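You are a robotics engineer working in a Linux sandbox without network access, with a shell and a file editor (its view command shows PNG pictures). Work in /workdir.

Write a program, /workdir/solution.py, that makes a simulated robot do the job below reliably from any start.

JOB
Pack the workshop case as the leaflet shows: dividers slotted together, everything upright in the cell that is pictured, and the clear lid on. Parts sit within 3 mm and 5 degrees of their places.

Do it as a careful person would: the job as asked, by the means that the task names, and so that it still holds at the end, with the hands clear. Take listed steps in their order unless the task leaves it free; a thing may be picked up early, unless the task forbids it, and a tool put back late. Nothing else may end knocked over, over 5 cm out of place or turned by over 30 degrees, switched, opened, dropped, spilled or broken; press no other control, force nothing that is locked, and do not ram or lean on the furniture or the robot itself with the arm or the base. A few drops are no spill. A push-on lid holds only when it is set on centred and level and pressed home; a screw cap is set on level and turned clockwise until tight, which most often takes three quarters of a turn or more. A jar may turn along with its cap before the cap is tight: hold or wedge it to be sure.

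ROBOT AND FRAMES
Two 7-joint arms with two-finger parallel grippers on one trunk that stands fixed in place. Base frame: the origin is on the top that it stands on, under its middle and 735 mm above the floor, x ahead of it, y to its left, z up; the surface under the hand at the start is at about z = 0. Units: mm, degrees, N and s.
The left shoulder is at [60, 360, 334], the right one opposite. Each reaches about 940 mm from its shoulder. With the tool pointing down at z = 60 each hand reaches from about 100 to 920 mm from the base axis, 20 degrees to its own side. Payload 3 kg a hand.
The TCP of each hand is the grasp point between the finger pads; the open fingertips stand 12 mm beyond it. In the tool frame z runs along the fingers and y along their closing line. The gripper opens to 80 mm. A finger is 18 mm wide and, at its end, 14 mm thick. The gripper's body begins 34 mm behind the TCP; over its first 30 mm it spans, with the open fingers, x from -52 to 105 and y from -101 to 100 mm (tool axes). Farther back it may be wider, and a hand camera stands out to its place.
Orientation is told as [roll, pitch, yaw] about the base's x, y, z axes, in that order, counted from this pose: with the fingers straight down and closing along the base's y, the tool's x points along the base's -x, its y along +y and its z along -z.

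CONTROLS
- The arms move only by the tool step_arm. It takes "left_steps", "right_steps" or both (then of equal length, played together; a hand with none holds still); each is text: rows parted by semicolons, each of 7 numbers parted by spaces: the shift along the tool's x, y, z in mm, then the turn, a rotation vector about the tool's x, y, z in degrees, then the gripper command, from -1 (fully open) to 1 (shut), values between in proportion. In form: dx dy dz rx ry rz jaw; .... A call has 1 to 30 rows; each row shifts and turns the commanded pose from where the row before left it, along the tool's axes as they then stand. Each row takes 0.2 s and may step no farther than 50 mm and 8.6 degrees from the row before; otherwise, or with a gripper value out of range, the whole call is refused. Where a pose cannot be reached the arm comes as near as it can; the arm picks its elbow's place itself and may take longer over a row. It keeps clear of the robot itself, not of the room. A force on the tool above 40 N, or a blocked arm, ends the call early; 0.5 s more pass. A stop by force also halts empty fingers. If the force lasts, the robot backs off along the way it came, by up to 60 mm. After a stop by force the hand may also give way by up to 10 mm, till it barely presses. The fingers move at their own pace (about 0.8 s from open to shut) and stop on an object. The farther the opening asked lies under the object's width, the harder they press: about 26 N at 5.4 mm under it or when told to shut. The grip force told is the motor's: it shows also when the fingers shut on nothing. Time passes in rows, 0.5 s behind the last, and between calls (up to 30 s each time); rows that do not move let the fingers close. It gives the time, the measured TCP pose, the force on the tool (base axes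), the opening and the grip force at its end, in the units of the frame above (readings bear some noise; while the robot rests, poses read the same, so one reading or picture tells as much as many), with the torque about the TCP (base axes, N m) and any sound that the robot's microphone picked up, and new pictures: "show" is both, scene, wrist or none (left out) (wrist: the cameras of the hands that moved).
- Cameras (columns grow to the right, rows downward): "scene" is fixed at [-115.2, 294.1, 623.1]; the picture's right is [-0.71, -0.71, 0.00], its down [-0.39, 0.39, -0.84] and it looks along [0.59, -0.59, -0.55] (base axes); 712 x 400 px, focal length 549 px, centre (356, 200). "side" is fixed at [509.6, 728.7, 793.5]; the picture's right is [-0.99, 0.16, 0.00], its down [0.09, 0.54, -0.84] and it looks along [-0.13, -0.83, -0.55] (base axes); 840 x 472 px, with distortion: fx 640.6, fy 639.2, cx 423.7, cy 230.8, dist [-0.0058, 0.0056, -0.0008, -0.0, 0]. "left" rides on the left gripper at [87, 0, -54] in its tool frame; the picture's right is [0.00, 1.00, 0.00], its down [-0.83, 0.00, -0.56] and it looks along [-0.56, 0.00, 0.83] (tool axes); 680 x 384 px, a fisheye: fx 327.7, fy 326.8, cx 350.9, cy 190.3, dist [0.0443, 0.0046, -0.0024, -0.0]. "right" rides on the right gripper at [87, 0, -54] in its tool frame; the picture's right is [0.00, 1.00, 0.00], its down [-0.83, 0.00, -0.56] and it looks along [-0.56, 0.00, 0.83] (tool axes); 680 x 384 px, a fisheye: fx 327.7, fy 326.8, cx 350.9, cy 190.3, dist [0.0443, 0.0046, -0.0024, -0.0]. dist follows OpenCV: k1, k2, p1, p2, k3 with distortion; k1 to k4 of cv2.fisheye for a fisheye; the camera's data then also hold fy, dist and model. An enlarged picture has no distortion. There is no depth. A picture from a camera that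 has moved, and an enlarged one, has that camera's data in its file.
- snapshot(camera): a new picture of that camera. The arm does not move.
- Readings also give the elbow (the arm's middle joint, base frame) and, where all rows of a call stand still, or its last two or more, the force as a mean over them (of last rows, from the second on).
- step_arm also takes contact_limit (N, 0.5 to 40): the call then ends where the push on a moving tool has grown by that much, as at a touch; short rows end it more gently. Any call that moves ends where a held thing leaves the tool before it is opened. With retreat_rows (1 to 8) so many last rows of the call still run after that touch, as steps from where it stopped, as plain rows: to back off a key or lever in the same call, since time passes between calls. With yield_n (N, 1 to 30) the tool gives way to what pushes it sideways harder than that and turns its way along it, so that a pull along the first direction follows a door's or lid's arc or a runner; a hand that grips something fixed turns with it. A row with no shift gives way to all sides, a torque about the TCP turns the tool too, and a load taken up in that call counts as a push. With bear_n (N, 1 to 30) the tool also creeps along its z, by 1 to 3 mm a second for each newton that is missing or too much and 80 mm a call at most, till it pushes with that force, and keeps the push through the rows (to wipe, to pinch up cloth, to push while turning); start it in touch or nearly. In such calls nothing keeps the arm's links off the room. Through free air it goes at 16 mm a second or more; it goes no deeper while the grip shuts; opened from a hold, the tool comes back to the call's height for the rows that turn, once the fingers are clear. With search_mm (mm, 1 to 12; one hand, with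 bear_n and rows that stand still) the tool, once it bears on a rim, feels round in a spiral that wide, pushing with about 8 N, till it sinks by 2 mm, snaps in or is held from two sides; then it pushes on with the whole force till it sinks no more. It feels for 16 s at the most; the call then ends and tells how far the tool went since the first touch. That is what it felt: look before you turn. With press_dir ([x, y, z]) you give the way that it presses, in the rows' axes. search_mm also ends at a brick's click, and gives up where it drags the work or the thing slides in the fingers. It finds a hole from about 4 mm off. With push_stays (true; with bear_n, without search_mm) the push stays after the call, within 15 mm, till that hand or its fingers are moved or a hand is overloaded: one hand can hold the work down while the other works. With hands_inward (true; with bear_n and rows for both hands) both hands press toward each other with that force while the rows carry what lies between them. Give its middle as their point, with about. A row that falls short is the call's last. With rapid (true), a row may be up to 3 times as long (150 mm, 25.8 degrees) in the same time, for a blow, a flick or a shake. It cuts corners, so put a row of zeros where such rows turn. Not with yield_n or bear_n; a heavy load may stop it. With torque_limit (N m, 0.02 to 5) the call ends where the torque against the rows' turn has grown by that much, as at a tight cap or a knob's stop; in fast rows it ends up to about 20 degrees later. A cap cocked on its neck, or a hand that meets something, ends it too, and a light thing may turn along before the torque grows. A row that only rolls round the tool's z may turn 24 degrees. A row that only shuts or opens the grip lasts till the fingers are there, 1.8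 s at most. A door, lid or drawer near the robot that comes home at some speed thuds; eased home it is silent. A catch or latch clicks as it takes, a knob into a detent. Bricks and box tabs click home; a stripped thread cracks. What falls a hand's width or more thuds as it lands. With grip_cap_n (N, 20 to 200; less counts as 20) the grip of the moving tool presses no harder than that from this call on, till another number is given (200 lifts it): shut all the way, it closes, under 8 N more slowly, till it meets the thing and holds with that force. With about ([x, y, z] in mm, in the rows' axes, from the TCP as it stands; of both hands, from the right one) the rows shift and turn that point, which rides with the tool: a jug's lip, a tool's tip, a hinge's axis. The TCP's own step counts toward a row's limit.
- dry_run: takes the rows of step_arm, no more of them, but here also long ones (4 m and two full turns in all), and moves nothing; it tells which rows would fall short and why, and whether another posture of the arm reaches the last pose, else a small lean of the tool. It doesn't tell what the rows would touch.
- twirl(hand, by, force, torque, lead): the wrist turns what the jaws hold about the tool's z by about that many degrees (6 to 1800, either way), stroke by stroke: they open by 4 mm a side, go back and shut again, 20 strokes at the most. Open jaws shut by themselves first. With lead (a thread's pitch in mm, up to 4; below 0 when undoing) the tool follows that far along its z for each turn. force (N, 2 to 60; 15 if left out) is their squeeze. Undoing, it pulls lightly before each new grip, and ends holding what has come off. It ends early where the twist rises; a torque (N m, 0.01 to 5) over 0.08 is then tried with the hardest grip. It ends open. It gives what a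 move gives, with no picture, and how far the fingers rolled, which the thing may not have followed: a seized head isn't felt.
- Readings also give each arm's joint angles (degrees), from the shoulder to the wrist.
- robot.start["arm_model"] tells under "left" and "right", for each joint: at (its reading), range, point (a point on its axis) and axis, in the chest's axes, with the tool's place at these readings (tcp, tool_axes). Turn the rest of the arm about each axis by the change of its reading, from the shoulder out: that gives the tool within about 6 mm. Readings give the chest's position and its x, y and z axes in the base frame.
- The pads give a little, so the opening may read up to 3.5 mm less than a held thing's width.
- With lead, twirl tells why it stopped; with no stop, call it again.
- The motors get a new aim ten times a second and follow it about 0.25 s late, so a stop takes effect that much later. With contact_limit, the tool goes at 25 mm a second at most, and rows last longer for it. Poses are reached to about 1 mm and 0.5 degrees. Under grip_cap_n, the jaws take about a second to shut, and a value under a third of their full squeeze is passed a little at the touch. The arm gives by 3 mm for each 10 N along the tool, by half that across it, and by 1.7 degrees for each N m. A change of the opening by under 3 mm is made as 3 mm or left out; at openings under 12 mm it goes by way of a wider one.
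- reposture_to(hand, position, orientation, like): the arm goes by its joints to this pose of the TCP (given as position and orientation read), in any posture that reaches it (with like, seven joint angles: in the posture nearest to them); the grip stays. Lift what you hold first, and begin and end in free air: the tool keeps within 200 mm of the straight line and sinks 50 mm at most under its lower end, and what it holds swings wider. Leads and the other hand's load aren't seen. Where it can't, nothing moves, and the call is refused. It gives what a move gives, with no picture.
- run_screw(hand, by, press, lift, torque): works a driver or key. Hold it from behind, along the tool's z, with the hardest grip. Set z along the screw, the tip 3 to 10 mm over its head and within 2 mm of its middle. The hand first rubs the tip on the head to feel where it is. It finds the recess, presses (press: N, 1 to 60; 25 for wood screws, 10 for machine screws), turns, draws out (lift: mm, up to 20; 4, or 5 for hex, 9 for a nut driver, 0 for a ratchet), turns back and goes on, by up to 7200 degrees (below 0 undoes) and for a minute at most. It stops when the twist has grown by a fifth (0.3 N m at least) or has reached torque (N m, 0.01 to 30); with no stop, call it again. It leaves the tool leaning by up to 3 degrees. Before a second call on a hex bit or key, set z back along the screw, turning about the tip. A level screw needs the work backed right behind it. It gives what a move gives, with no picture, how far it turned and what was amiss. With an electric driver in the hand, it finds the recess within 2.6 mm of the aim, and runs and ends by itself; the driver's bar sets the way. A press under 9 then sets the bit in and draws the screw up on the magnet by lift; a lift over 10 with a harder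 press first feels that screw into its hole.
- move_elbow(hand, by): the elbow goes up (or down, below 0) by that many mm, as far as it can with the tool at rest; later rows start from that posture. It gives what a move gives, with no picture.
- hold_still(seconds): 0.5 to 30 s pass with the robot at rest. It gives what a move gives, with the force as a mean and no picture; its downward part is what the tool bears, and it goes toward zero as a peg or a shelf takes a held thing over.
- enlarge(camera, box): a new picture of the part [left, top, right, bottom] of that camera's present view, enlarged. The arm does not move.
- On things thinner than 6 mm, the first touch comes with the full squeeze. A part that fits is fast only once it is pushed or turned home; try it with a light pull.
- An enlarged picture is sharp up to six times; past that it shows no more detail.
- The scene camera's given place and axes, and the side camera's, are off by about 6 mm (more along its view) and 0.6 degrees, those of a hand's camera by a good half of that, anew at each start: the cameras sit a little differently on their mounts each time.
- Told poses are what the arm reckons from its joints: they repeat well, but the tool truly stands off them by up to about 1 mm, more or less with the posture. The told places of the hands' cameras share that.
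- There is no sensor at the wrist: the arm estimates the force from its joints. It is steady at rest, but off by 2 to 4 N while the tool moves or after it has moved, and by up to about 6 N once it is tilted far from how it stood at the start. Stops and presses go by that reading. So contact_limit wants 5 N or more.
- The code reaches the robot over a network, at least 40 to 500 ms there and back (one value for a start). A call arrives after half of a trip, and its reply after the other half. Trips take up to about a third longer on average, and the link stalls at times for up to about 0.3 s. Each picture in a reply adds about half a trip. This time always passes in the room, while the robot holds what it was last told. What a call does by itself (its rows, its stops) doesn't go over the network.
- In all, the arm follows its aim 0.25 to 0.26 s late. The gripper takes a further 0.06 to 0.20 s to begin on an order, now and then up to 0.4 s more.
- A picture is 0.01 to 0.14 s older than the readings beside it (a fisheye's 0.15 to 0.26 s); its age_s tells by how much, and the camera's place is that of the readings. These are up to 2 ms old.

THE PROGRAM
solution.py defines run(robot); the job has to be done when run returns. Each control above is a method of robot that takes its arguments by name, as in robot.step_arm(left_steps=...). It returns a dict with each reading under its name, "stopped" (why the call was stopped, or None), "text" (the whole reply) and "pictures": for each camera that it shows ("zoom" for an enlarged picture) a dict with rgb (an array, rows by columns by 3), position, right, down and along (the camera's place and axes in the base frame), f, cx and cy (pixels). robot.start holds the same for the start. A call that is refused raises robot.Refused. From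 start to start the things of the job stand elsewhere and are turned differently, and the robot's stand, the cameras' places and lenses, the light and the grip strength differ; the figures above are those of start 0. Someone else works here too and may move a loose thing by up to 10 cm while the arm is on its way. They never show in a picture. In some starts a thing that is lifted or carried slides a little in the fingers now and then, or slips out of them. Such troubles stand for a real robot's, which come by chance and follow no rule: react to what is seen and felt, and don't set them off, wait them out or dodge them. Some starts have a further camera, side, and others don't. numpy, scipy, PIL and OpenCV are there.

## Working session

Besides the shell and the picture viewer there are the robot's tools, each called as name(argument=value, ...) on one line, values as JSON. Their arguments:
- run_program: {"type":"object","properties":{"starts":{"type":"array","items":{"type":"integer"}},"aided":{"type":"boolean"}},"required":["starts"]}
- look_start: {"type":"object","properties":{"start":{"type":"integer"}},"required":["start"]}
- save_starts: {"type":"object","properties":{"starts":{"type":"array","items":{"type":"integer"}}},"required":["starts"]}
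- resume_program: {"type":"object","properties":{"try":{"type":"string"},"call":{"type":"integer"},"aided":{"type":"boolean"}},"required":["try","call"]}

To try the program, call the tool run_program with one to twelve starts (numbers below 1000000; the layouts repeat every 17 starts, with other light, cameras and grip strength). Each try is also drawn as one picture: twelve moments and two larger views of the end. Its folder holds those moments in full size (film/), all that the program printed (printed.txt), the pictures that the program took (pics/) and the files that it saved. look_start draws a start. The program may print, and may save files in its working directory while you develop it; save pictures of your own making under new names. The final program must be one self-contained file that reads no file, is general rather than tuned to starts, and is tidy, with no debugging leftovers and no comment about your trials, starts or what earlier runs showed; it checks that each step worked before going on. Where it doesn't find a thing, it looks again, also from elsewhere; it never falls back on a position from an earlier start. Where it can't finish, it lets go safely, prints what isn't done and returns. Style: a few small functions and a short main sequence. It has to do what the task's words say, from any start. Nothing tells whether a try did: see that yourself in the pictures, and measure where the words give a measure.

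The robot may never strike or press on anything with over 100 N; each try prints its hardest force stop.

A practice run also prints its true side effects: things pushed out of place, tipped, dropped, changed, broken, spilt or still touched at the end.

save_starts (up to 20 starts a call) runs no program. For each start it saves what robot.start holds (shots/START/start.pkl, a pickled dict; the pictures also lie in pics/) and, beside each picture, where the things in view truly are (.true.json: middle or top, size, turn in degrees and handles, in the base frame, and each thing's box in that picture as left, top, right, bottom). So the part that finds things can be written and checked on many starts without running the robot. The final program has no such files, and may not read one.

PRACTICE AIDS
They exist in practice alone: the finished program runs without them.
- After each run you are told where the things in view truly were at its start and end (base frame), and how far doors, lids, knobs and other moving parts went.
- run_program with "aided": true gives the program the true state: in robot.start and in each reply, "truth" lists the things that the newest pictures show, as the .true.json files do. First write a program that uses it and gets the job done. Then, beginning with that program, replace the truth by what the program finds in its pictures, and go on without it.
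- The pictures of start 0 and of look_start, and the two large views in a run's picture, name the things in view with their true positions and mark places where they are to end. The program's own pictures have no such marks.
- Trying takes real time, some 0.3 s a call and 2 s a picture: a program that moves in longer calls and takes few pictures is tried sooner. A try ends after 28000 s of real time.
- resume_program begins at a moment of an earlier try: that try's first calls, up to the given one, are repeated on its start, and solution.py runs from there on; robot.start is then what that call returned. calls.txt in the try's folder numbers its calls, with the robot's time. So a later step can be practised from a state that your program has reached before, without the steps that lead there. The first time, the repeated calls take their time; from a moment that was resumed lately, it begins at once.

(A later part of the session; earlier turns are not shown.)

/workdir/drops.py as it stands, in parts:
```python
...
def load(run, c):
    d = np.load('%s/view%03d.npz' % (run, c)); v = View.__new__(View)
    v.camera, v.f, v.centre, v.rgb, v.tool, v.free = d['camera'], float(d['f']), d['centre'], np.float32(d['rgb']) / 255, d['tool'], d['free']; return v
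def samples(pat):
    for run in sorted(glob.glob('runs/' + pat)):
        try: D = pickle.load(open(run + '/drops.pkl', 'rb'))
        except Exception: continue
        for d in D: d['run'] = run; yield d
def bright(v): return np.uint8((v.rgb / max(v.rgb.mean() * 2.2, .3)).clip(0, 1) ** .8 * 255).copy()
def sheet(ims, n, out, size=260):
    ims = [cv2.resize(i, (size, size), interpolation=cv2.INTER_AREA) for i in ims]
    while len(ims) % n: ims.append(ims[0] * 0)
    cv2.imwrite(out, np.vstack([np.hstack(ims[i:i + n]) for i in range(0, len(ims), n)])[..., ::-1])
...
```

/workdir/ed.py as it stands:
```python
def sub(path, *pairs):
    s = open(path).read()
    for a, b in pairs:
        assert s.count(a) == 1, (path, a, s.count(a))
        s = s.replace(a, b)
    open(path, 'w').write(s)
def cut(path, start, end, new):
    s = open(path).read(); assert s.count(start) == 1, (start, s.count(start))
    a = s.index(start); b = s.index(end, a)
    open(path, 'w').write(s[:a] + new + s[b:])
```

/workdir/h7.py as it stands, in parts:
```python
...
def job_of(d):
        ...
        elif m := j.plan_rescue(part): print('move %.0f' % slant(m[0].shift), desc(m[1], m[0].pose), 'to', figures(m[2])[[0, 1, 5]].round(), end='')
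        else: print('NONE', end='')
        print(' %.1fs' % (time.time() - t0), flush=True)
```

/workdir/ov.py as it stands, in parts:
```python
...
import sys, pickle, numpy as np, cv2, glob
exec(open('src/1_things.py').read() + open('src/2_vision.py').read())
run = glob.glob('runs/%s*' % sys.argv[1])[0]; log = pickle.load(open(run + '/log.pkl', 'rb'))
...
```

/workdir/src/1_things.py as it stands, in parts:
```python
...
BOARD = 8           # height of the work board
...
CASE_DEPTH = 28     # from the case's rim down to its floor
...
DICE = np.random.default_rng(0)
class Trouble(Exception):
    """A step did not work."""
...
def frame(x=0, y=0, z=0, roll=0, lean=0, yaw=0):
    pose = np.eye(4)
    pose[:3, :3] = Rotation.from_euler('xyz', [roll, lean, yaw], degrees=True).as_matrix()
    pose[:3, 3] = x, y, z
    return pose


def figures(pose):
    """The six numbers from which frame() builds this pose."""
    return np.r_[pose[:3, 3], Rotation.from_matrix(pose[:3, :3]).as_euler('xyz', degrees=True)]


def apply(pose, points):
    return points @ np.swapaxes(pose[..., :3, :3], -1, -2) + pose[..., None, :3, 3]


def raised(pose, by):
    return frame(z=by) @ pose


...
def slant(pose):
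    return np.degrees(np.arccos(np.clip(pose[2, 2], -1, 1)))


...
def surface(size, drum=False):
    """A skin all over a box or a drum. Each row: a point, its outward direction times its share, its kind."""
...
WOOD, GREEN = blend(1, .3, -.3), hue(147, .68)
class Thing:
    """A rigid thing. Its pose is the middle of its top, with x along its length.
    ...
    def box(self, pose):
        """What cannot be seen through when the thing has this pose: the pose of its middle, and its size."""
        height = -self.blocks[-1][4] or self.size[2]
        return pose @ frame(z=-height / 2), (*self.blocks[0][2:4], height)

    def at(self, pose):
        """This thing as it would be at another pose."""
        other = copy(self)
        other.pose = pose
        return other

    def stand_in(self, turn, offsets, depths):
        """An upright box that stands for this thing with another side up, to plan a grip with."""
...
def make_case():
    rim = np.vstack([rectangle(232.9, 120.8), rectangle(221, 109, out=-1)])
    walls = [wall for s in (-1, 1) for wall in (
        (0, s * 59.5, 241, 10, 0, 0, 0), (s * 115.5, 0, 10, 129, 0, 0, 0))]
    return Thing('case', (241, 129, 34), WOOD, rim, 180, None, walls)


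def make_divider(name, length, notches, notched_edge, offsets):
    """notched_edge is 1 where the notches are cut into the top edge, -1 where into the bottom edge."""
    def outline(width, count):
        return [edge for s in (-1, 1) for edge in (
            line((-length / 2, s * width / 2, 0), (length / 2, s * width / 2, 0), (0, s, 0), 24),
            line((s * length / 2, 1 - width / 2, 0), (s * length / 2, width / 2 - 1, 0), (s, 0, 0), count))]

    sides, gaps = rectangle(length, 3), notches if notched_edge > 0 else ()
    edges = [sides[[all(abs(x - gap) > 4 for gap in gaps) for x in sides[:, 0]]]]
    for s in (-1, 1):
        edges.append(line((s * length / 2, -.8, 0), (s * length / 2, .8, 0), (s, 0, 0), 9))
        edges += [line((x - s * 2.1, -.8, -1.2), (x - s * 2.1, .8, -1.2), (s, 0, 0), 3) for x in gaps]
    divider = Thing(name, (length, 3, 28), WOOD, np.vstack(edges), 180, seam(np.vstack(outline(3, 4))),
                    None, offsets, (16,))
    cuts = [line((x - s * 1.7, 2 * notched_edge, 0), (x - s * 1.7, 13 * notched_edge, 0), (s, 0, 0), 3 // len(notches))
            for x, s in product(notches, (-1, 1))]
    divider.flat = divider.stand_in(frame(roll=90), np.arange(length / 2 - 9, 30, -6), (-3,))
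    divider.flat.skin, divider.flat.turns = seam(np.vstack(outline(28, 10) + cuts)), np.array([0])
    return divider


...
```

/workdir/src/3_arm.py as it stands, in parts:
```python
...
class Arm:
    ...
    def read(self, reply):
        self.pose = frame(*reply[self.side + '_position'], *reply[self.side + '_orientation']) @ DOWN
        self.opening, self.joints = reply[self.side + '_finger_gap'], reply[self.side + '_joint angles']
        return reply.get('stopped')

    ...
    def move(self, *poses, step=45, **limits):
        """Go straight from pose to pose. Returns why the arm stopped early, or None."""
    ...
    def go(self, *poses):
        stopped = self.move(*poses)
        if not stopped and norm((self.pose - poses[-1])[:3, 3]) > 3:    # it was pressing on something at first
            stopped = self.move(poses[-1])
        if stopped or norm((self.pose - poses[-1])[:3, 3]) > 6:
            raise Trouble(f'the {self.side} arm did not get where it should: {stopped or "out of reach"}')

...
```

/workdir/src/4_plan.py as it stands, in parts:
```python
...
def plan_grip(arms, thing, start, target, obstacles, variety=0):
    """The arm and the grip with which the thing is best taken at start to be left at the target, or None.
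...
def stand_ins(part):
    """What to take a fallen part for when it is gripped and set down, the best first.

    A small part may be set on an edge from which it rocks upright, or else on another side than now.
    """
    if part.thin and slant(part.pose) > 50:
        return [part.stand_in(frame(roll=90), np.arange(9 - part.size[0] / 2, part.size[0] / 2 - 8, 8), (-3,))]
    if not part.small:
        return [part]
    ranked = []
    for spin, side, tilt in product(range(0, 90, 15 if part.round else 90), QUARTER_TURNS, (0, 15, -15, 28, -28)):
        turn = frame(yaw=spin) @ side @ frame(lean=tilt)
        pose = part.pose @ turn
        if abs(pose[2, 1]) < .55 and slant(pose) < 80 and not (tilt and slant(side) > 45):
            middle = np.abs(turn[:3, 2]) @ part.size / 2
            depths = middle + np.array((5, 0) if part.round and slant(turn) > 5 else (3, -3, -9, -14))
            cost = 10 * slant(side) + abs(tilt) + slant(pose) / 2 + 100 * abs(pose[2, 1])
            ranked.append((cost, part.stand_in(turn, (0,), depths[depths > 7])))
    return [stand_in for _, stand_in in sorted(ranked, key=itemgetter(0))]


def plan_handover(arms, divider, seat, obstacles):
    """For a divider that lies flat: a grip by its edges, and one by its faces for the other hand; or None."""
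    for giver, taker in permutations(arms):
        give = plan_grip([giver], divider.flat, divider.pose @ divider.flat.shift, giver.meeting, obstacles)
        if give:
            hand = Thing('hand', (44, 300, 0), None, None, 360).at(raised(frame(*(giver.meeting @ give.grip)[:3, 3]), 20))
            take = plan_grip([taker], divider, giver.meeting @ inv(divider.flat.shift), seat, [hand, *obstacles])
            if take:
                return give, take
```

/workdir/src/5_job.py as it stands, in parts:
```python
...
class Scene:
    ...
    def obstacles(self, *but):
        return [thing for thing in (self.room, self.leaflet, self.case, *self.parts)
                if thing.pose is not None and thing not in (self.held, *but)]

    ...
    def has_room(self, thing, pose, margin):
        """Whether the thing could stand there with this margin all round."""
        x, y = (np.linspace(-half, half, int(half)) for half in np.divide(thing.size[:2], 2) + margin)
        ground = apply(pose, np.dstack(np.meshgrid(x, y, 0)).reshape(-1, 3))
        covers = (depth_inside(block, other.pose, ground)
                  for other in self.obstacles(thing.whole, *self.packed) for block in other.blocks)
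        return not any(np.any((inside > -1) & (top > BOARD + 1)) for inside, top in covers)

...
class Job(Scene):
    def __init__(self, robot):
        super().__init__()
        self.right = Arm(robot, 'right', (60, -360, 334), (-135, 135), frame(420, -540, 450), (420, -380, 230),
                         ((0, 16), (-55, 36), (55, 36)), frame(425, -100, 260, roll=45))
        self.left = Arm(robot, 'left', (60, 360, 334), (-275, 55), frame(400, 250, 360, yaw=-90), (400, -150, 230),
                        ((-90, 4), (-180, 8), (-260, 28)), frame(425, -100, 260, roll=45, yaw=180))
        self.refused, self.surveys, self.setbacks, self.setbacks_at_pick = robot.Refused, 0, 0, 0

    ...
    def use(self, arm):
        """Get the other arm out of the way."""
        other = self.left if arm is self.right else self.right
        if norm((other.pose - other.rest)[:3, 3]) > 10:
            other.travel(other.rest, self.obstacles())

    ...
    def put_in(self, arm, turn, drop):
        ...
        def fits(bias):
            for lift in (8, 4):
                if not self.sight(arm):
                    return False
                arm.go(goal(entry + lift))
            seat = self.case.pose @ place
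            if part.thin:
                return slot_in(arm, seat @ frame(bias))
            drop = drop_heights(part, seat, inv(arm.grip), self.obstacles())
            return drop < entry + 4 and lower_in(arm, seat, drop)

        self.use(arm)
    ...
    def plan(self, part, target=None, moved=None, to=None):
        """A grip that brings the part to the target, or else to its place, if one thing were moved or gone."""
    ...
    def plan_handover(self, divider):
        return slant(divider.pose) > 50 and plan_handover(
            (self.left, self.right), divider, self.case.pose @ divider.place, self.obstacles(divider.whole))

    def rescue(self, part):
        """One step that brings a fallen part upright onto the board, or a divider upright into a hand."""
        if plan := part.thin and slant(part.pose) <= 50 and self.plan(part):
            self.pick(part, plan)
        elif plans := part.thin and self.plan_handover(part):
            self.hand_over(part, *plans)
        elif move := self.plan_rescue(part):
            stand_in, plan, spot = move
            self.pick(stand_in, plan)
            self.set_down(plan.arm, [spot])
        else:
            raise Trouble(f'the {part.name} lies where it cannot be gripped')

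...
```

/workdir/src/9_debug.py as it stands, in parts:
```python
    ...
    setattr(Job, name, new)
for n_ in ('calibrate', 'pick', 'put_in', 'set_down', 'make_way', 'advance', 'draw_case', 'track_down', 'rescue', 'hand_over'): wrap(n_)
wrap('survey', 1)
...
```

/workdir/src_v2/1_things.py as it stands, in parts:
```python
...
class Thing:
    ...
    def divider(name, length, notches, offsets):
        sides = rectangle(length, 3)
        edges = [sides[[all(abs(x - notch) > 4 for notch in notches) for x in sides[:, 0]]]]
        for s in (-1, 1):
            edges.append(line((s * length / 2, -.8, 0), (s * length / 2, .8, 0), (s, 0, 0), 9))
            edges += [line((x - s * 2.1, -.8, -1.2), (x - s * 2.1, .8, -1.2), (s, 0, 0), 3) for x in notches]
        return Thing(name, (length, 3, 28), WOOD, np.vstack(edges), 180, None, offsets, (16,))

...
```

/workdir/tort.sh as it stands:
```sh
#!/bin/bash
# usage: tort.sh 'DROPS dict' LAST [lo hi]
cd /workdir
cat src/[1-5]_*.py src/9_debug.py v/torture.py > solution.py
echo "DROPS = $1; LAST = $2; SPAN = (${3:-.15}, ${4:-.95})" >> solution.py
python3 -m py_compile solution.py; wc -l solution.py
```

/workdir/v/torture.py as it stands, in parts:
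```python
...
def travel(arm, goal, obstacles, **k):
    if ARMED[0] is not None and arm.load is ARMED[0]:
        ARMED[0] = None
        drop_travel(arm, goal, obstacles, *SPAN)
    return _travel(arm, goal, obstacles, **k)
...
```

```bash
cd /workdir && cat > h8.py <<'E'
from h7 import *
pat = sys.argv[1]; H = pickle.load(open('v/hunted%s.pkl' % pat[:3], 'rb')); ims = []
for k, d in enumerate(samples(pat)):
    if str(k) not in sys.argv[2:]: continue
    j = job_of(d); part = j.parts[d['index']]; part.pose = H[k]
    print(k, part.name, figures(part.pose), d['truth'])
    n = 0
    for s in stand_ins(part):
        if j.plan(s, s.pose): n += 1
    print('  stand-ins', len(stand_ins(part)), 'grippable', n)
    ims += [bright(load(d['run'], c)) for c in d['near'][:4:1]]
sheet(ims, 4, 'v/a%s.png' % pat[:3], 300)
E
python3 h8.py '029*' 1 4 10 | cut -c1-200; python3 h8.py '030*' 0 2 6 | cut -c1-200; python3 -c "
import cv2, numpy as np
cv2.imwrite('v/a.png', cv2.resize(np.vstack([cv2.imread('v/a029.png'), cv2.imread('v/a030.png')]), None, fx=.8, fy=.8, interpolation=cv2.INTER_AREA))"
```

```text
1 short divider [ 389.7 -244.6    9.5  -90.     0.   177.2] {'name': 'short divider', 'centre': [391.0, -231.0, 10.0], 'size': [114.0, 3.0, 28.0], 'yaw': -2.0, 'tilt': 90, 'foot_top_z': [8.0, 11.0]}
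  stand-ins 1 grippable 0
4 short divider [ 308.4 -248.1    9.5  -90.     0.   179.4] {'name': 'short divider', 'centre': [309.0, -235.0, 10.0], 'size': [114.0, 3.0, 28.0], 'yaw': 0.0, 'tilt': 90, 'foot_top_z': [8.0, 11.0]}
  stand-ins 1 grippable 0
10 short divider [ 381.  -246.7   36.     0.     0.     0.4] {'name': 'short divider', 'centre': [381.0, -242.0, 21.0], 'size': [114.0, 3.0, 28.0], 'yaw': 1.0, 'tilt': 23, 'foot_top_z': [8.0, 35.0]}
  stand-ins 1 grippable 0
0 timer [ 277.6 -447.7   21.7 -180.    37.8 -145.7] {'name': 'timer', 'centre': [268.0, -454.0, 51.0], 'size': [50.0, 50.0, 40.0], 'yaw': -91.0, 'tilt': 90, 'foot_top_z': [15.0, 86.0]}
  stand-ins 4 grippable 0
2 magnet tub [ 260.2 -377.2   67.7   18.3   54.1  159.2] {'name': 'magnet tub', 'centre': [273.0, -391.0, 56.0], 'size': [50.0, 50.0, 45.0], 'yaw': -16.0, 'tilt': 58, 'foot_top_z': [19.0, 94.0]}
  stand-ins 50 grippable 0
6 yellow cube [ 313.8 -328.1   72.9  -38.3  -34.1    1.9] {'name': 'yellow note cube', 'centre': [324.0, -343.0, 61.0], 'size': [50.0, 50.0, 46.0], 'yaw': -112.0, 'tilt': 52, 'foot_top_z': [19.0, 103.
  stand-ins 12 grippable 0
```

View /workdir/v/a.png

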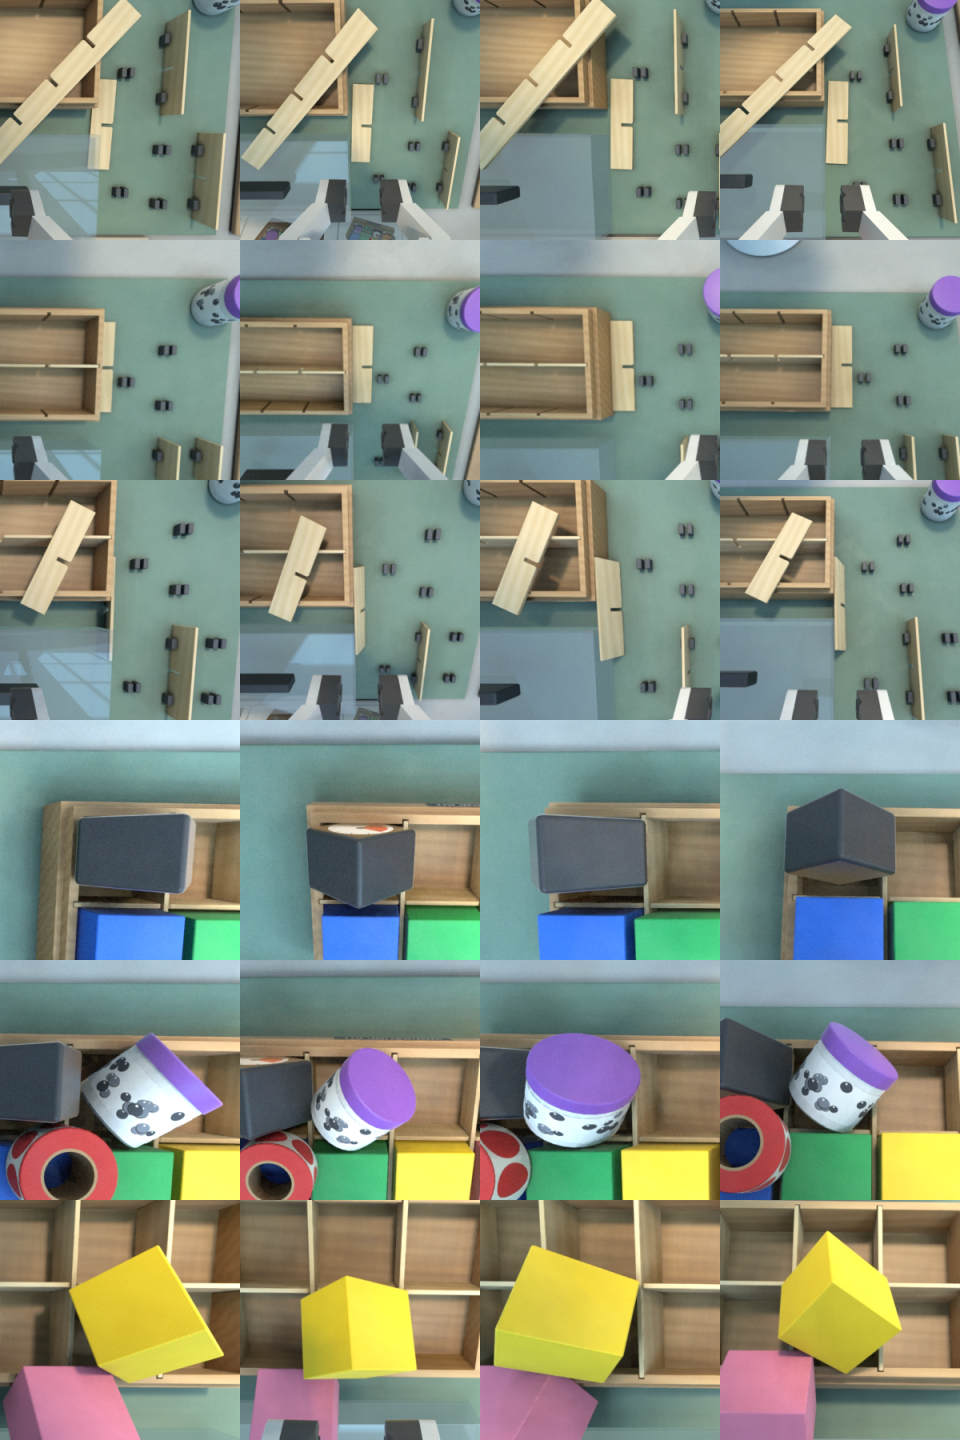

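```bash
cd /workdir && python3 - <<'E'
import pickle, numpy as np
np.set_printoptions(precision=0, suppress=True, linewidth=200)
C = pickle.load(open('runs/032_start7/calls.pkl', 'rb'))
last = {}
for i in list(range(24, 48)) + list(range(80, 118)) + list(range(222, 258)):
    n, k, r = C[i]
    if n != 'step_arm': continue
    for s in ('left', 'right'):
        if s + '_steps' in k and (s == 'left' or 222 <= i < 242 or 82 <= i < 100):
            p = np.array(r[s + '_position'])
            if s in last and np.abs(last[s] - p).max() < 30: continue
            last[s] = p
            print(i + 1, s[0], p, np.array(r[s + '_orientation']), np.array(r[s + '_joint angles']), np.array(r[s + '_elbow']))
st = pickle.load(open('shots/0/start.pkl', 'rb'))
print([j['range'] for j in st['arm_model']['left']['joints']] if 'joints' in st['arm_model']['left'] else st['arm_model']['left'])
E
sed -n 1,40p kin.py
```

```text
26 l [ 306. -336.  179.] [  0.   4. -90.] [ 64.  47.  10.  71. -10.  67. -15.] [172.  97. 492.]
29 l [ 330. -371.  182.] [ -0.   8. 180.] [ 59.  53.  21.  62. -27.  66. -98.] [190.  88. 461.]
35 l [ 374. -206.   84.] [  0.  16. 180.] [ 50.  36.  13. 108. -40.  35. -87.] [206. 155. 542.]
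39 l [ 374. -206.   33.] [  0.  16. 180.] [ 53.  42.   9. 106. -41.  30. -85.] [214. 135. 514.]
42 l [ 374. -205.   83.] [  0.  16. 180.] [ 51.  36.  12. 108. -39.  34. -88.] [205. 155. 542.]
43 l [ 306. -343.  139.] [-0. 15. 90.] [  37.   50.   40.   90.  -38.   39. -181.] [253. 146. 487.]
83 r [ 420. -540.  450.] [0. 0. 0.] [-20. -28.  -6. 130.  -3.  79. -24.] [ -17. -341.  651.]
84 r [ 317. -383.   96.] [  3.  32. -77.] [-17.  -6.   0. 169.  46.  42.  19.] [ 105. -373.  657.]
86 r [ 318. -383.   38.] [  2.  32. -76.] [-16.   9.   2. 165.  59.  34.   6.] [ 189. -393.  632.]
89 r [ 317. -383.  138.] [  2.  32. -76.] [-18. -17.  -1. 171.  38.  49.  28.] [  46. -356.  660.]
90 r [ 459. -107.  266.] [48. 16. 18.] [  8.   1.   8. 132.  50.  73. -21.] [ 145. -336.  648.]
91 l [399. -56. 302.] [  47.   14. -166.] [ 140.  -31.  -74.  142.   74.  -24. -202.] [220. 389. 617.]
93 l [398. -91. 267.] [  47.   14. -166.] [ 156.  -27.  -92.  143.   50.  -24. -176.] [225. 342. 615.]
98 r [ 484. -146.  305.] [48. 16. 18.] [  5.   0.   5. 127.  46.  80. -20.] [ 142. -345.  650.]
99 r [ 420. -539.  451.] [0. 0. 0.] [-17. -29.  -7. 129.  -4.  79. -23.] [ -19. -346.  651.]
100 l [ 359. -200.  212.] [ 26.  17. 140.] [ 164.  -81.  -93.  118.  -84.   52. -122.] [383. 370. 381.]
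105 l [399. 251. 361.] [ -0.   0. -90.] [ 91. -70. -53. 143. -48.  94. -27.] [132. 638. 489.]
116 l [ 308. -345.  101.] [-0. 20. 90.] [  39.   53.   36.   92.  -40.   28. -180.] [258. 139. 471.]
117 l [ 364. -343.   93.] [ 0. 20. 90.] [  35.   58.   37.   85.  -38.   32. -187.] [277. 144. 448.]
225 r [ 448. -199.   78.] [ 0. 16.  0.] [ -2.  16.  22. 142.  -1.  39.  20.] [ 221. -335.  617.]
227 r [ 448. -200.   22.] [ 0. 16. -0.] [  0.  25.  18. 140.  -5.  32.  23.] [ 265. -333.  587.]
230 r [ 448. -199.  123.] [ 0. 16. -0.] [ -3.   8.  23. 142.   3.  45.  18.] [ 183. -334.  636.]
231 r [ 472. -109.  267.] [46. 11. 12.] [ -4.  -2.  21. 135.  54.  66. -22.] [ 131. -336.  652.]
232 l [401. -56. 302.] [  47.   14. -165.] [ 117.  -16.  -67.  153.    4.  -14. -131.] [152. 373. 647.]
234 l [401. -91. 267.] [  47.   14. -165.] [ 157.  -14. -104.  149.    6.  -20. -132.] [180. 324. 635.]
239 r [ 490. -150.  308.] [46. 12. 12.] [ -7.  -4.  18. 131.  50.  74. -21.] [ 119. -343.  655.]
240 r [ 419. -540.  450.] [ 0.  0. -0.] [-30. -29.   3. 130.   1.  79. -28.] [  -7. -316.  651.]
246 l [400. 250. 360.] [ -0.   0. -90.] [ 30. -36. -10. 148.  -7.  68. -66.] [-37. 433. 637.]
257 l [ 333. -315.   99.] [ 0. 20. -0.] [54. 55. 14. 69.  6. 66. 60.] [221. 100. 448.]
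258 l [ 332. -256.   94.] [ 0. 20. -0.] [50. 46. 15. 88.  8. 58. 57.] [224. 130. 498.]
{'at': [29.57, 21.4, 5.29, 93.69, -2.04, 65.1, 35.38], 'range': [[-164.0, 164.0], [-99.0, 99.0], [-164.0, 164.0], [6.0, 174.0], [-164.0, 164.0], [-33.0, 179.0], [-209.0, 119.0]], 'point': [[60.0, 360.0, 0.0], [60.0, 360.0, 0.0], [160.3, 303.1, 294.3], [223.0, 258.7, 264.3], [536.9, 39.4, 176.8], [536.9, 39.4, 176.8], [608.5, -11.5, 69.7]], 'axis': [[0.0, 0.0, -1.0], [0.4936, 0.8697, 0.0], [-0.3173, 0.1801, -0.9311], [0.5661, 0.8237, -0.0336], [-0.7388, 0.5251, 0.4224], [0.5787, 0.8155, -0.0014], [0.002, 0.0003, 1.0]], 'slides': [False, False, False, False, False, False, False], 'tcp': [608.3, -11.6, -30.3], 'tool_axes': [[-1.0, -0.0003, 0.002], [-0.0003, 1.0, -0.0003], [-0.002, -0.0003, -1.0]]}
import numpy as np,pickle
from scipy.spatial.transform import Rotation as Rot
from scipy.optimize import least_squares
from lib import rot
st=pickle.load(open('shots/0/start.pkl','rb'))
def rod(a,t):
    K=np.array([[0,-a[2],a[1]],[a[2],0,-a[0]],[-a[1],a[0],0]]);return np.eye(3)+np.sin(t)*K+(1-np.cos(t))*K@K
class Kin:
    def __init__(s,hand='right'):
        m=st['arm_model'][hand];s.at=np.array(m['at']);s.rng=np.array(m['range']);c=np.array(st['chest position'])
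        s.pt=np.array(m['point'])+c;s.ax=np.array(m['axis']);s.ax/=np.linalg.norm(s.ax,axis=1)[:,None];s.tcp=np.array(m['tcp'])+c;s.R0=np.array(m['tool_axes']).T
    def fk(s,q,full=False):
        R=np.eye(3);t=np.zeros(3);P=[];A=[]
        for i in range(7):
            P.append(R@s.pt[i]+t);A.append(R@s.ax[i])
            Q=rod(s.ax[i],np.radians(q[i]-s.at[i]));t=t+R@(s.pt[i]-Q@s.pt[i]);R=R@Q
        if full: return R@s.tcp+t,R@s.R0,np.array(P),np.array(A)
        return R@s.tcp+t,R@s.R0
    def ik(s,p,R,q0,w=0.0,it=150,margin=2,qn=None):
        q=np.array(q0,float);lo=s.rng[:,0]+margin;hi=s.rng[:,1]-margin
        for k in range(it):
            pp,RR,P,A=s.fk(q,True)
            e=np.r_[p-pp,200*Rot.from_matrix(R@RR.T).as_rotvec()]
            if np.abs(e).max()<0.02: break
            J=np.vstack([np.cross(A,pp-P).T,200*A.T])
            free=np.ones(7,bool)
            for _ in range(3):
                Jf=J*free;dq=np.degrees(Jf.T@np.linalg.solve(Jf@Jf.T+25*np.eye(6),e))
                bad=((q>=hi)&(dq>0))|((q<=lo)&(dq<0))
                if not bad.any():break
                free&=~bad
            dq*=min(1,10/max(np.abs(dq).max(),1e-9));q=np.clip(q+dq,lo,hi)
        return q,np.abs(e).max()
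if __name__=='__main__':
    k=Kin();print(k.fk([-12.2,-12.6,11.1,150.5,0.8,75.8,-2.7]))
    rng=np.random.default_rng(0)
    for p,rpy in [([222,-335,55],[0,0,0]),([250,-363,50],[0,0,90])]:
        sols=[]
        for i in range(150):
            q,e=k.ik(np.array(p),rot(rpy),rng.uniform(k.rng[:,0],k.rng[:,1]),it=80)
```

```bash
cd /workdir && python3 - <<'E'
from ed import *
sub('src/1_things.py',
("""    walls = [wall for s in (-1, 1) for wall in (
        (0, s * 59.5, 241, 10, 0, 0, 0), (s * 115.5, 0, 10, 129, 0, 0, 0))]
    return Thing('case', (241, 129, 34), WOOD, rim, 180, None, walls)""",
"""    walls = [wall for s in (-1, 1) for wall in (
        (0, s * 59.5, 241, 10, 0, 0, 0), (s * 115.5, 0, 10, 129, 0, 0, 0))]
    return Thing('case', (241, 129, 34), WOOD, rim, 180, None, walls + [(0, 0, 241, 129, -CASE_DEPTH, 0, 0)])"""),
("np.arange(length / 2 - 9, 30, -6), (-3,))", "np.arange(length / 2 - 6, 30, -4), (-3,))"))
cut('src/4_plan.py', "    if part.thin and slant(part.pose) > 50:", "    if not part.small:",
"""    if part.thin:
        offsets = np.arange(6 - part.size[0] / 2, part.size[0] / 2 - 5, 4)
        return [part.stand_in(frame(roll=90), offsets, (-3,)) if slant(part.pose) > 50 else
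                part.stand_in(frame(), offsets, part.depths)]
""")
s = open('src/4_plan.py').read(); a = s.index("        if give:\n            hand = Thing")
open('src/4_plan.py', 'w').write(s[:a] + """        if give:
            upright = frame(*giver.meeting[:3, 3], roll=90, yaw=figures(giver.meeting)[5])
            hand = Thing('hand', (44, 134, 0), None, None, 360).at(upright @ frame(give.grip[0, 3], 101, 101, roll=-90))
            take = plan_grip([taker], divider, upright @ inv(divider.flat.shift), seat, [hand, *obstacles])
            if take:
                return give, take
""")
sub('src/5_job.py',
("frame(425, -100, 260, roll=45))", "frame(425, -130, 260, roll=70))"),
("frame(425, -100, 260, roll=45, yaw=180))", "frame(425, -130, 260, roll=20, yaw=180))"),
("""        return slant(divider.pose) > 50 and plan_handover(
""", """        \"\"\"Only on the board does the one notch of a short divider show for sure which edge is its top.\"\"\"
        sure = divider.size[0] > 200 or divider.pose[2, 3] < BOARD + 8
        return sure and slant(divider.pose) > 50 and plan_handover(
"""),
("""    def rescue(self, part):""", """    def drags(self, part):
        \"\"\"Shifts after which a flat divider can be handed over, then some that may tip a part upright.\"\"\"
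        if part.thin and slant(part.pose) > 50:
            x, y, _, _, _, yaw = figures(part.pose @ part.flat.shift)
            for dx, dy in sorted(product(range(-80, 81, 10), repeat=2), key=norm)[1:]:
                midway, end = (frame(x + share * dx, y + share * dy, BOARD + 3, yaw=yaw) for share in (.5, 1))
                if (self.has_room(part.flat, midway, -5) and self.has_room(part.flat, end, -1)
                        and self.plan_handover(part.at(end @ inv(part.flat.shift)))):
                    yield frame(dx, dy)
        for way in DICE.normal(-part.pose[:2, 2], .4, (20, 2)):
            yield frame(*25 * way / norm(way))

    def nudge(self, part):
        \"\"\"Drag a part that cannot be gripped, with the fingertips on its highest point.\"\"\"
        skin = apply(part.pose, surface(part.box(part.pose)[1], part.round)[:, :3])
        point = Thing(part.name, (1, 1, 1), None, None, 360, depths=(-4,))
        point.pose = frame(*skin[skin[:, 2] > skin[:, 2].max() - 4].mean(0), yaw=figures(self.case.pose)[5])
        point.whole = part
        for shift in self.drags(part):
            if plan := self.plan(point, shift @ point.pose):
                arm, start = plan.arm, point.pose @ plan.grip
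                self.use(arm)
                arm.gap = 0
                arm.travel(raised(start, 20), self.obstacles())
                arm.move(raised(start, -10), step=3, contact_limit=6)
                arm.move(raised(arm.pose, -1.5), raised(shift @ arm.pose, -1.5), step=4)
                return arm.go(raised(arm.pose, 50))
        raise Trouble(f'the {part.name} lies where the hands do not get at it')

    def rescue(self, part):"""),
("""            raise Trouble(f'the {part.name} lies where it cannot be gripped')""", """            self.nudge(part)"""))
sub('src/9_debug.py', ("'rescue', 'hand_over')", "'rescue', 'hand_over', 'nudge')"))
sub('h7.py', ("        else: print('NONE', end='')", "        else: print('NONE; drag', next(j.drags(part))[:2, 3], end='')"))
E
(OMP_NUM_THREADS=1 timeout 550 python3 h7.py '029*' > v/h7a.txt 2>&1 & OMP_NUM_THREADS=1 timeout 550 python3 h7.py '030*' > v/h7b.txt 2>&1; wait); cat v/h7a.txt v/h7b.txt
```

```text
0 long divider [350.0, -301.0, 44.0] slant 90: handover left head -223 world roll/lean [ 0. 16.] rel lean 16 at [31.  0. 17.] -> [-28.   0.  -1.] 40.0 0.3s
1 short divider [391.0, -231.0, 10.0] slant 90: move 90 left head -183 world roll/lean [0. 4.] rel lean 4 at [ 5.  0. 16.] to [ 401. -199.   -0.] 4.6s
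2 short divider [321.0, -378.0, 32.0] slant 90: move 90 left head 2 world roll/lean [ 0. -5.] rel lean 12 at [-9.  0. 17.] to [ 401. -199.   -0.] 6.0s
3 short divider [272.0, -434.0, 49.0] slant 23: direct right head -2 world roll/lean [ 1. 47.] rel lean 24 at [-28.   0.  -1.] 0.1s
4 short divider [309.0, -235.0, 10.0] slant 90: NONE; drag [-30.   0.] 1.5s
6 short divider [428.0, -444.0, 43.0] slant 90: move 90 right head 2 world roll/lean [ 0. 16.] rel lean 16 at [ 1.  0. 17.] to [ 401. -210.   -0.] 4.9s
7 short divider [399.0, -179.0, 10.0] slant 90: handover left head -179 world roll/lean [ 0. 12.] rel lean 12 at [31.  0. 17.] -> [-24.   0.  -2.] 16.0 0.1s
8 short divider [280.0, -454.0, 44.0] slant 90: move 90 right head 5 world roll/lean [ 0. 20.] rel lean 20 at [-1.  0. 17.] to [ 376. -212.  180.] 15.1s
9 short divider [329.0, -313.0, 44.0] slant 90: move 90 left head -25 world roll/lean [ 0. 16.] rel lean 16 at [-1.  0. 17.] to [ 401. -211.    0.] 3.8s
10 short divider [381.0, -242.0, 21.0] slant 0: move 0 right head 0 world roll/lean [0. 4.] rel lean 4 at [ 9.  0. -3.] to [ 377. -247.   90.] 2.1s
11 short divider [366.0, -331.0, 47.0] slant 90: move 90 left head 4 world roll/lean [ 0. 16.] rel lean 16 at [-1.  0. 17.] to [ 401. -211.    0.] 4.0s
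12 long divider [307.0, -358.0, 43.0] slant 8: direct left head -267 world roll/lean [2. 8.] rel lean 16 at [28.  0. -2.] 0.0s
13 short divider [403.0, -226.0, 10.0] slant 90: move 90 left head -181 world roll/lean [0. 4.] rel lean 4 at [17.  0. 16.] to [ 402. -199.   -0.] 4.9s
14 short divider [323.0, -154.0, 22.0] slant 0: direct right head -0 world roll/lean [ 0. 24.] rel lean 24 at [-28.   0.  -1.] 0.1s
15 short divider [423.0, -184.0, 10.0] slant 90: handover left head -178 world roll/lean [ 0. 16.] rel lean 16 at [31.  0. 17.] -> [-24.   0.  -2.] 16.0 0.1s
0 timer [268.0, -454.0, 51.0] slant 142: NONE; drag [-20.9 -13.7] 0.3s
1 red roll [314.0, -442.0, 71.0] slant 0: move 0 right head -13 world roll/lean [ 0. 16.] rel lean 16 at [0. 0. 0.] to [ 317. -535.  -91.] 0.6s
2 magnet tub [273.0, -391.0, 56.0] slant 56: NONE; drag [  3.7 -24.7] 2.8s
3 green roll [263.0, -573.0, 19.0] slant 0: move 0 right head -118 world roll/lean [ 0. 16.] rel lean 16 at [0. 0. 0.] to [ 269. -571.   89.] 0.2s
4 lid [369.0, -372.0, 69.0] slant 39: move 0 left head -271 world roll/lean [43. 24.] rel lean 32 at [ 0.  0. -3.] to [ 437. -367.  -91.] 0.3s
5 pink cube [384.0, -378.0, 55.0] slant 41: move 0 right head 1 world roll/lean [ 4. -1.] rel lean 40 at [  0.   0. -11.] to [ 377. -211.  -91.] 2.0s
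6 yellow cube [324.0, -343.0, 61.0] slant 49: NONE; drag [  9.1 -23.3] 1.1s
7 green cube [262.0, -561.0, 33.0] slant 87: move 90 right head -6 world roll/lean [-3. 16.] rel lean 16 at [  0.   0. -14.] to [ 257. -559.  179.] 2.2s
8 pink cube [329.0, -286.0, 49.0] slant 42: move 0 right head -91 world roll/lean [-5. -5.] rel lean 36 at [ 0.  0. -5.] to [ 377. -211.  -89.] 0.5s
9 timer [272.0, -410.0, 58.0] slant 46: move 15 right head 1 world roll/lean [29. 15.] rel lean 40 at [  0.   0. -14.] to [ 264. -540. -178.] 1.3s
11 magnet tub [216.0, -109.0, 31.0] slant 0: move 0 left head 12 world roll/lean [-0. 16.] rel lean 16 at [  0.   0. -11.] to [ 216. -120.  -88.] 0.2s
12 green roll [291.0, -567.0, 19.0] slant 0: move 0 right head -31 world roll/lean [ 0. 16.] rel lean 16 at [0. 0. 0.] to [ 288. -564.  -88.] 0.1s
```

```bash
cd /workdir && cat >> v/torture.py <<'E'
_wd = Job.withdraw
def withdraw(s):
    if s.setbacks > 4: s.setbacks = 99
    return _wd(s)
Job.withdraw = withdraw
E
./tort.sh '{0:1,1:1,2:1,3:1}' 4
```

```text
1472 solution.py
```

run_program(starts=[8,1,3,9,4], aided=true)

```text
start 8: the program ran to its end; ended at 1046 s after 585 calls; force stops 1, the hardest at 40 N; side effects: none; picture: runs/033_start8/film.png
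truly, at the start (base frame, mm): workshop case middle [307.0, -370.0, 25.0], turned -90.0 degrees; long divider middle [402.0, -205.0, 22.0], turned 0.0 degrees; short divider middle [457.0, -155.0, 22.0], turned 0.0 degrees; short divider middle [457.0, -105.0, 22.0], turned 0.0 degrees; short divider middle [322.0, -155.0, 22.0], turned 0.0 degrees; pink note cube middle [492.0, -550.0, 31.0], turned -90.0 degrees; yellow note cube middle [327.0, -632.0, 31.0], turned -90.0 degrees; green note cube middle [242.0, -550.0, 31.0], turned -90.0 degrees; blue note cube middle [492.0, -632.0, 31.0], turned -90.0 degrees; pin tub middle [409.0, -632.0, 31.0], turned -90.0 degrees; timer middle [327.0, -550.0, 28.0], turned -90.0 degrees; magnet tub middle [232.0, -102.0, 31.0], turned -90.0 degrees; red sticker roll middle [409.0, -550.0, 19.0], turned -90.0 degrees; green sticker roll middle [242.0, -632.0, 19.0], turned -90.0 degrees; clear lid middle [467.0, -370.0, 37.0], turned -90.0 degrees; blue ink cartridge middle [487.0, 15.0, 60.0], turned -90.0 degrees
truly, at the end (base frame, mm): workshop case middle [307.0, -372.0, 25.0], turned -91.0 degrees; long divider middle [307.0, -372.0, 28.0], turned -91.0 degrees; short divider middle [306.0, -428.0, 28.0], turned -1.0 degrees; short divider middle [308.0, -372.0, 28.0], turned -1.0 degrees; short divider middle [308.0, -316.0, 28.0], turned -1.0 degrees; pink note cube middle [492.0, -550.0, 31.0], turned -90.0 degrees; yellow note cube middle [327.0, -632.0, 31.0], turned -90.0 degrees; green note cube middle [242.0, -550.0, 31.0], turned -90.0 degrees; blue note cube middle [492.0, -632.0, 31.0], turned -90.0 degrees; pin tub middle [409.0, -632.0, 31.0], turned -90.0 degrees; timer middle [327.0, -550.0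, 28.0], turned -90.0 degrees; magnet tub middle [232.0, -102.0, 31.0], turned -90.0 degrees; red sticker roll middle [409.0, -550.0, 19.0], turned -90.0 degrees; green sticker roll middle [242.0, -632.0, 19.0], turned -90.0 degrees; clear lid middle [467.0, -370.0, 37.0], turned -90.0 degrees; red barrel middle [487.0, 265.0, 55.0], turned -90.0 degrees
dropped on purpose
dropped on purpose
dropped on purpose
the case has been moved
dropped on purpose
the case has been moved
Not packed: pink cube, yellow cube, green cube, blue cube, pin tub, timer, red roll, magnet tub, green roll, lid

start 1: the program ran to its end; ended at 1200 s after 579 calls; force stops 2, the hardest at 88 N; side effects: none; picture: runs/033_start1/film.png
truly, at the start (base frame, mm): workshop case middle [250.0, -363.0, 25.0], turned -89.0 degrees; long divider middle [343.0, -197.0, 22.0], turned 1.0 degrees; short divider middle [397.0, -146.0, 22.0], turned 1.0 degrees; short divider middle [396.0, -96.0, 22.0], turned 1.0 degrees; short divider middle [262.0, -148.0, 22.0], turned 1.0 degrees; pink note cube middle [437.0, -541.0, 31.0], turned -89.0 degrees; yellow note cube middle [273.0, -625.0, 31.0], turned -89.0 degrees; green note cube middle [187.0, -544.0, 31.0], turned -89.0 degrees; blue note cube middle [438.0, -623.0, 31.0], turned -89.0 degrees; pin tub middle [355.0, -624.0, 31.0], turned -89.0 degrees; timer middle [272.0, -543.0, 28.0], turned -89.0 degrees; magnet tub middle [171.0, -96.0, 31.0], turned -89.0 degrees; red sticker roll middle [354.0, -542.0, 19.0], turned -89.0 degrees; green sticker roll middle [188.0, -626.0, 19.0], turned -89.0 degrees; clear lid middle [410.0, -361.0, 37.0], turned -89.0 degrees; blue ink cartridge middle [487.0, 15.0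, 60.0], turned -90.0 degrees
truly, at the end (base frame, mm): workshop case middle [271.0, -364.0, 25.0], turned -89.0 degrees; long divider middle [271.0, -364.0, 28.0], turned -89.0 degrees; short divider middle [269.0, -308.0, 28.0], turned 1.0 degrees; short divider middle [396.0, -96.0, 22.0], turned 1.0 degrees; short divider middle [263.0, -124.0, 10.0], turned -1.0 degrees; pink note cube middle [437.0, -541.0, 31.0], turned -89.0 degrees; yellow note cube middle [273.0, -625.0, 31.0], turned -89.0 degrees; green note cube middle [187.0, -544.0, 31.0], turned -89.0 degrees; blue note cube middle [438.0, -623.0, 31.0], turned -89.0 degrees; pin tub middle [355.0, -624.0, 31.0], turned -89.0 degrees; timer middle [272.0, -543.0, 28.0], turned -89.0 degrees; magnet tub middle [171.0, -96.0, 31.0], turned -89.0 degrees; red sticker roll middle [354.0, -542.0, 19.0], turned -89.0 degrees; green sticker roll middle [188.0, -626.0, 19.0], turned -89.0 degrees; clear lid middle [410.0, -361.0, 37.0], turned -89.0 degrees; red barrel middle [487.0, 265.0, 55.0], turned -90.0 degrees
the left arm did not get where it should: stopped in row 2 (left hand): the held thing left the tool; the commanded pose is now the measured one
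the left arm did not get where it should: stopped in row 3 (left hand): the held thing left the tool; the commanded pose is now the measured one
dropped on purpose
dropped on purpose
dropped on purpose
the fingers did not close on the short divider
the fingers did not close on the short divider
the fingers did not close on the short divider
the fingers did not close on the short divider
Not packed: short divider, short divider, pink cube, yellow cube, green cube, blue cube, pin tub, timer, red roll, magnet tub, green roll, lid

start 3: the program ran to its end; ended at 1009 s after 538 calls; force stops 0; side effects: none; picture: runs/033_start3/film.png
truly, at the start (base frame, mm): workshop case middle [298.0, -374.0, 25.0], turned -88.0 degrees; long divider middle [389.0, -207.0, 22.0], turned 2.0 degrees; short divider middle [442.0, -155.0, 22.0], turned 2.0 degrees; short divider middle [441.0, -105.0, 22.0], turned 2.0 degrees; short divider middle [307.0, -159.0, 22.0], turned 2.0 degrees; pink note cube middle [488.0, -549.0, 31.0], turned -88.0 degrees; yellow note cube middle [326.0, -636.0, 31.0], turned -88.0 degrees; green note cube middle [238.0, -556.0, 31.0], turned -88.0 degrees; blue note cube middle [490.0, -631.0, 31.0], turned -88.0 degrees; pin tub middle [407.0, -633.0, 31.0], turned -88.0 degrees; timer middle [323.0, -554.0, 28.0], turned -88.0 degrees; magnet tub middle [216.0, -109.0, 31.0], turned -88.0 degrees; red sticker roll middle [405.0, -551.0, 19.0], turned -88.0 degrees; green sticker roll middle [241.0, -638.0, 19.0], turned -88.0 degrees; clear lid middle [458.0, -370.0, 37.0], turned -88.0 degrees; blue ink cartridge middle [487.0, 15.0, 60.0], turned -90.0 degrees
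truly, at the end (base frame, mm): workshop case middle [296.0, -376.0, 25.0], turned -89.0 degrees; long divider middle [296.0, -376.0, 28.0], turned -89.0 degrees; short divider middle [298.0, -432.0, 28.0], turned 1.0 degrees; short divider middle [296.0, -320.0, 28.0], turned 1.0 degrees; short divider middle [296.0, -376.0, 28.0], turned 1.0 degrees; pink note cube middle [488.0, -549.0, 31.0], turned -88.0 degrees; yellow note cube middle [326.0, -636.0, 31.0], turned -88.0 degrees; green note cube middle [238.0, -557.0, 31.0], turned -88.0 degrees; blue note cube middle [491.0, -631.0, 31.0], turned -88.0 degrees; pin tub middle [408.0, -634.0, 31.0], turned -88.0 degrees; timer middle [323.0, -554.0, 28.0], turned -88.0 degrees; magnet tub middle [216.0, -109.0, 31.0], turned -88.0 degrees; red sticker roll middle [405.0, -552.0, 19.0], turned -88.0 degrees; green sticker roll middle [241.0, -639.0, 19.0], turned -88.0 degrees; clear lid middle [458.0, -370.0, 37.0], turned -88.0 degrees; red barrel middle [487.0, 265.0, 55.0], turned -90.0 degrees
dropped on purpose
dropped on purpose
the fingers did not close on the short divider
dropped on purpose
dropped on purpose
Not packed: pink cube, yellow cube, green cube, blue cube, pin tub, timer, red roll, magnet tub, green roll, lid

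start 9: the program ran to its end; ended at 1608 s after 838 calls; force stops 0; side effects: none; picture: runs/033_start9/film.png
truly, at the start (base frame, mm): workshop case middle [307.0, -370.0, 25.0], turned -90.0 degrees; long divider middle [402.0, -205.0, 22.0], turned 0.0 degrees; short divider middle [457.0, -155.0, 22.0], turned 0.0 degrees; short divider middle [457.0, -105.0, 22.0], turned 0.0 degrees; short divider middle [322.0, -155.0, 22.0], turned 0.0 degrees; pink note cube middle [492.0, -550.0, 31.0], turned -90.0 degrees; yellow note cube middle [327.0, -632.0, 31.0], turned -90.0 degrees; green note cube middle [242.0, -550.0, 31.0], turned -90.0 degrees; blue note cube middle [492.0, -632.0, 31.0], turned -90.0 degrees; pin tub middle [409.0, -632.0, 31.0], turned -90.0 degrees; timer middle [327.0, -550.0, 28.0], turned -90.0 degrees; magnet tub middle [232.0, -102.0, 31.0], turned -90.0 degrees; red sticker roll middle [409.0, -550.0, 19.0], turned -90.0 degrees; green sticker roll middle [242.0, -632.0, 19.0], turned -90.0 degrees; clear lid middle [467.0, -370.0, 37.0], turned -90.0 degrees; blue ink cartridge middle [487.0, 15.0, 60.0], turned -90.0 degrees
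truly, at the end (base frame, mm): workshop case middle [306.0, -370.0, 25.0], turned -89.0 degrees; long divider middle [305.0, -370.0, 28.0], turned -89.0 degrees; short divider middle [305.0, -371.0, 28.0], turned 1.0 degrees; short divider middle [306.0, -426.0, 28.0], turned 1.0 degrees; short divider middle [305.0, -314.0, 28.0], turned 1.0 degrees; pink note cube middle [492.0, -550.0, 31.0], turned -90.0 degrees; yellow note cube middle [327.0, -632.0, 31.0], turned -90.0 degrees; green note cube middle [242.0, -550.0, 31.0], turned -90.0 degrees; blue note cube middle [492.0, -632.0, 31.0], turned -90.0 degrees; pin tub middle [409.0, -632.0, 31.0], turned -90.0 degrees; timer middle [327.0, -550.0, 28.0], turned -90.0 degrees; magnet tub middle [232.0, -102.0, 31.0], turned -90.0 degrees; red sticker roll middle [409.0, -550.0, 19.0], turned -90.0 degrees; green sticker roll middle [242.0, -632.0, 19.0], turned -90.0 degrees; clear lid middle [467.0, -370.0, 37.0], turned -90.0 degrees; red barrel middle [487.0, 265.0, 55.0], turned -90.0 degrees
dropped on purpose
dropped on purpose
dropped on purpose
dropped on purpose
Not packed: pink cube, yellow cube, green cube, blue cube, pin tub, timer, red roll, magnet tub, green roll, lid

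start 4: the program ran to its end; ended at 975 s after 528 calls; force stops 1, the hardest at 40 N; side effects: none; picture: runs/033_start4/film.png
truly, at the start (base frame, mm): workshop case middle [263.0, -375.0, 25.0], turned -88.0 degrees; long divider middle [353.0, -207.0, 22.0], turned 2.0 degrees; short divider middle [407.0, -156.0, 22.0], turned 2.0 degrees; short divider middle [406.0, -106.0, 22.0], turned 2.0 degrees; short divider middle [272.0, -160.0, 22.0], turned 2.0 degrees; pink note cube middle [453.0, -550.0, 31.0], turned -88.0 degrees; yellow note cube middle [291.0, -636.0, 31.0], turned -88.0 degrees; green note cube middle [204.0, -557.0, 31.0], turned -88.0 degrees; blue note cube middle [456.0, -631.0, 31.0], turned -88.0 degrees; pin tub middle [373.0, -634.0, 31.0], turned -88.0 degrees; timer middle [289.0, -554.0, 28.0], turned -88.0 degrees; magnet tub middle [181.0, -109.0, 31.0], turned -88.0 degrees; red sticker roll middle [370.0, -552.0, 19.0], turned -88.0 degrees; green sticker roll middle [206.0, -639.0, 19.0], turned -88.0 degrees; clear lid middle [423.0, -370.0, 37.0], turned -88.0 degrees; blue ink cartridge middle [487.0, 15.0, 60.0], turned -90.0 degrees
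truly, at the end (base frame, mm): workshop case middle [282.0, -373.0, 25.0], turned -88.0 degrees; long divider middle [282.0, -373.0, 28.0], turned -88.0 degrees; short divider middle [282.0, -373.0, 28.0], turned 2.0 degrees; short divider middle [284.0, -429.0, 28.0], turned 2.0 degrees; short divider middle [281.0, -317.0, 28.0], turned 2.0 degrees; pink note cube middle [453.0, -549.0, 31.0], turned -88.0 degrees; yellow note cube middle [291.0, -636.0, 31.0], turned -88.0 degrees; green note cube middle [204.0, -557.0, 31.0], turned -88.0 degrees; blue note cube middle [456.0, -631.0, 31.0], turned -88.0 degrees; pin tub middle [373.0, -634.0, 31.0], turned -88.0 degrees; timer middle [289.0, -554.0, 28.0], turned -88.0 degrees; magnet tub middle [181.0, -109.0, 31.0], turned -88.0 degrees; red sticker roll middle [371.0, -552.0, 19.0], turned -88.0 degrees; green sticker roll middle [206.0, -639.0, 19.0], turned -88.0 degrees; clear lid middle [423.0, -370.0, 37.0], turned -88.0 degrees; red barrel middle [487.0, 265.0, 55.0], turned -90.0 degrees
dropped on purpose
dropped on purpose
dropped on purpose
dropped on purpose
Not packed: pink cube, yellow cube, green cube, blue cube, pin tub, timer, red roll, magnet tub, green roll, lid
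```

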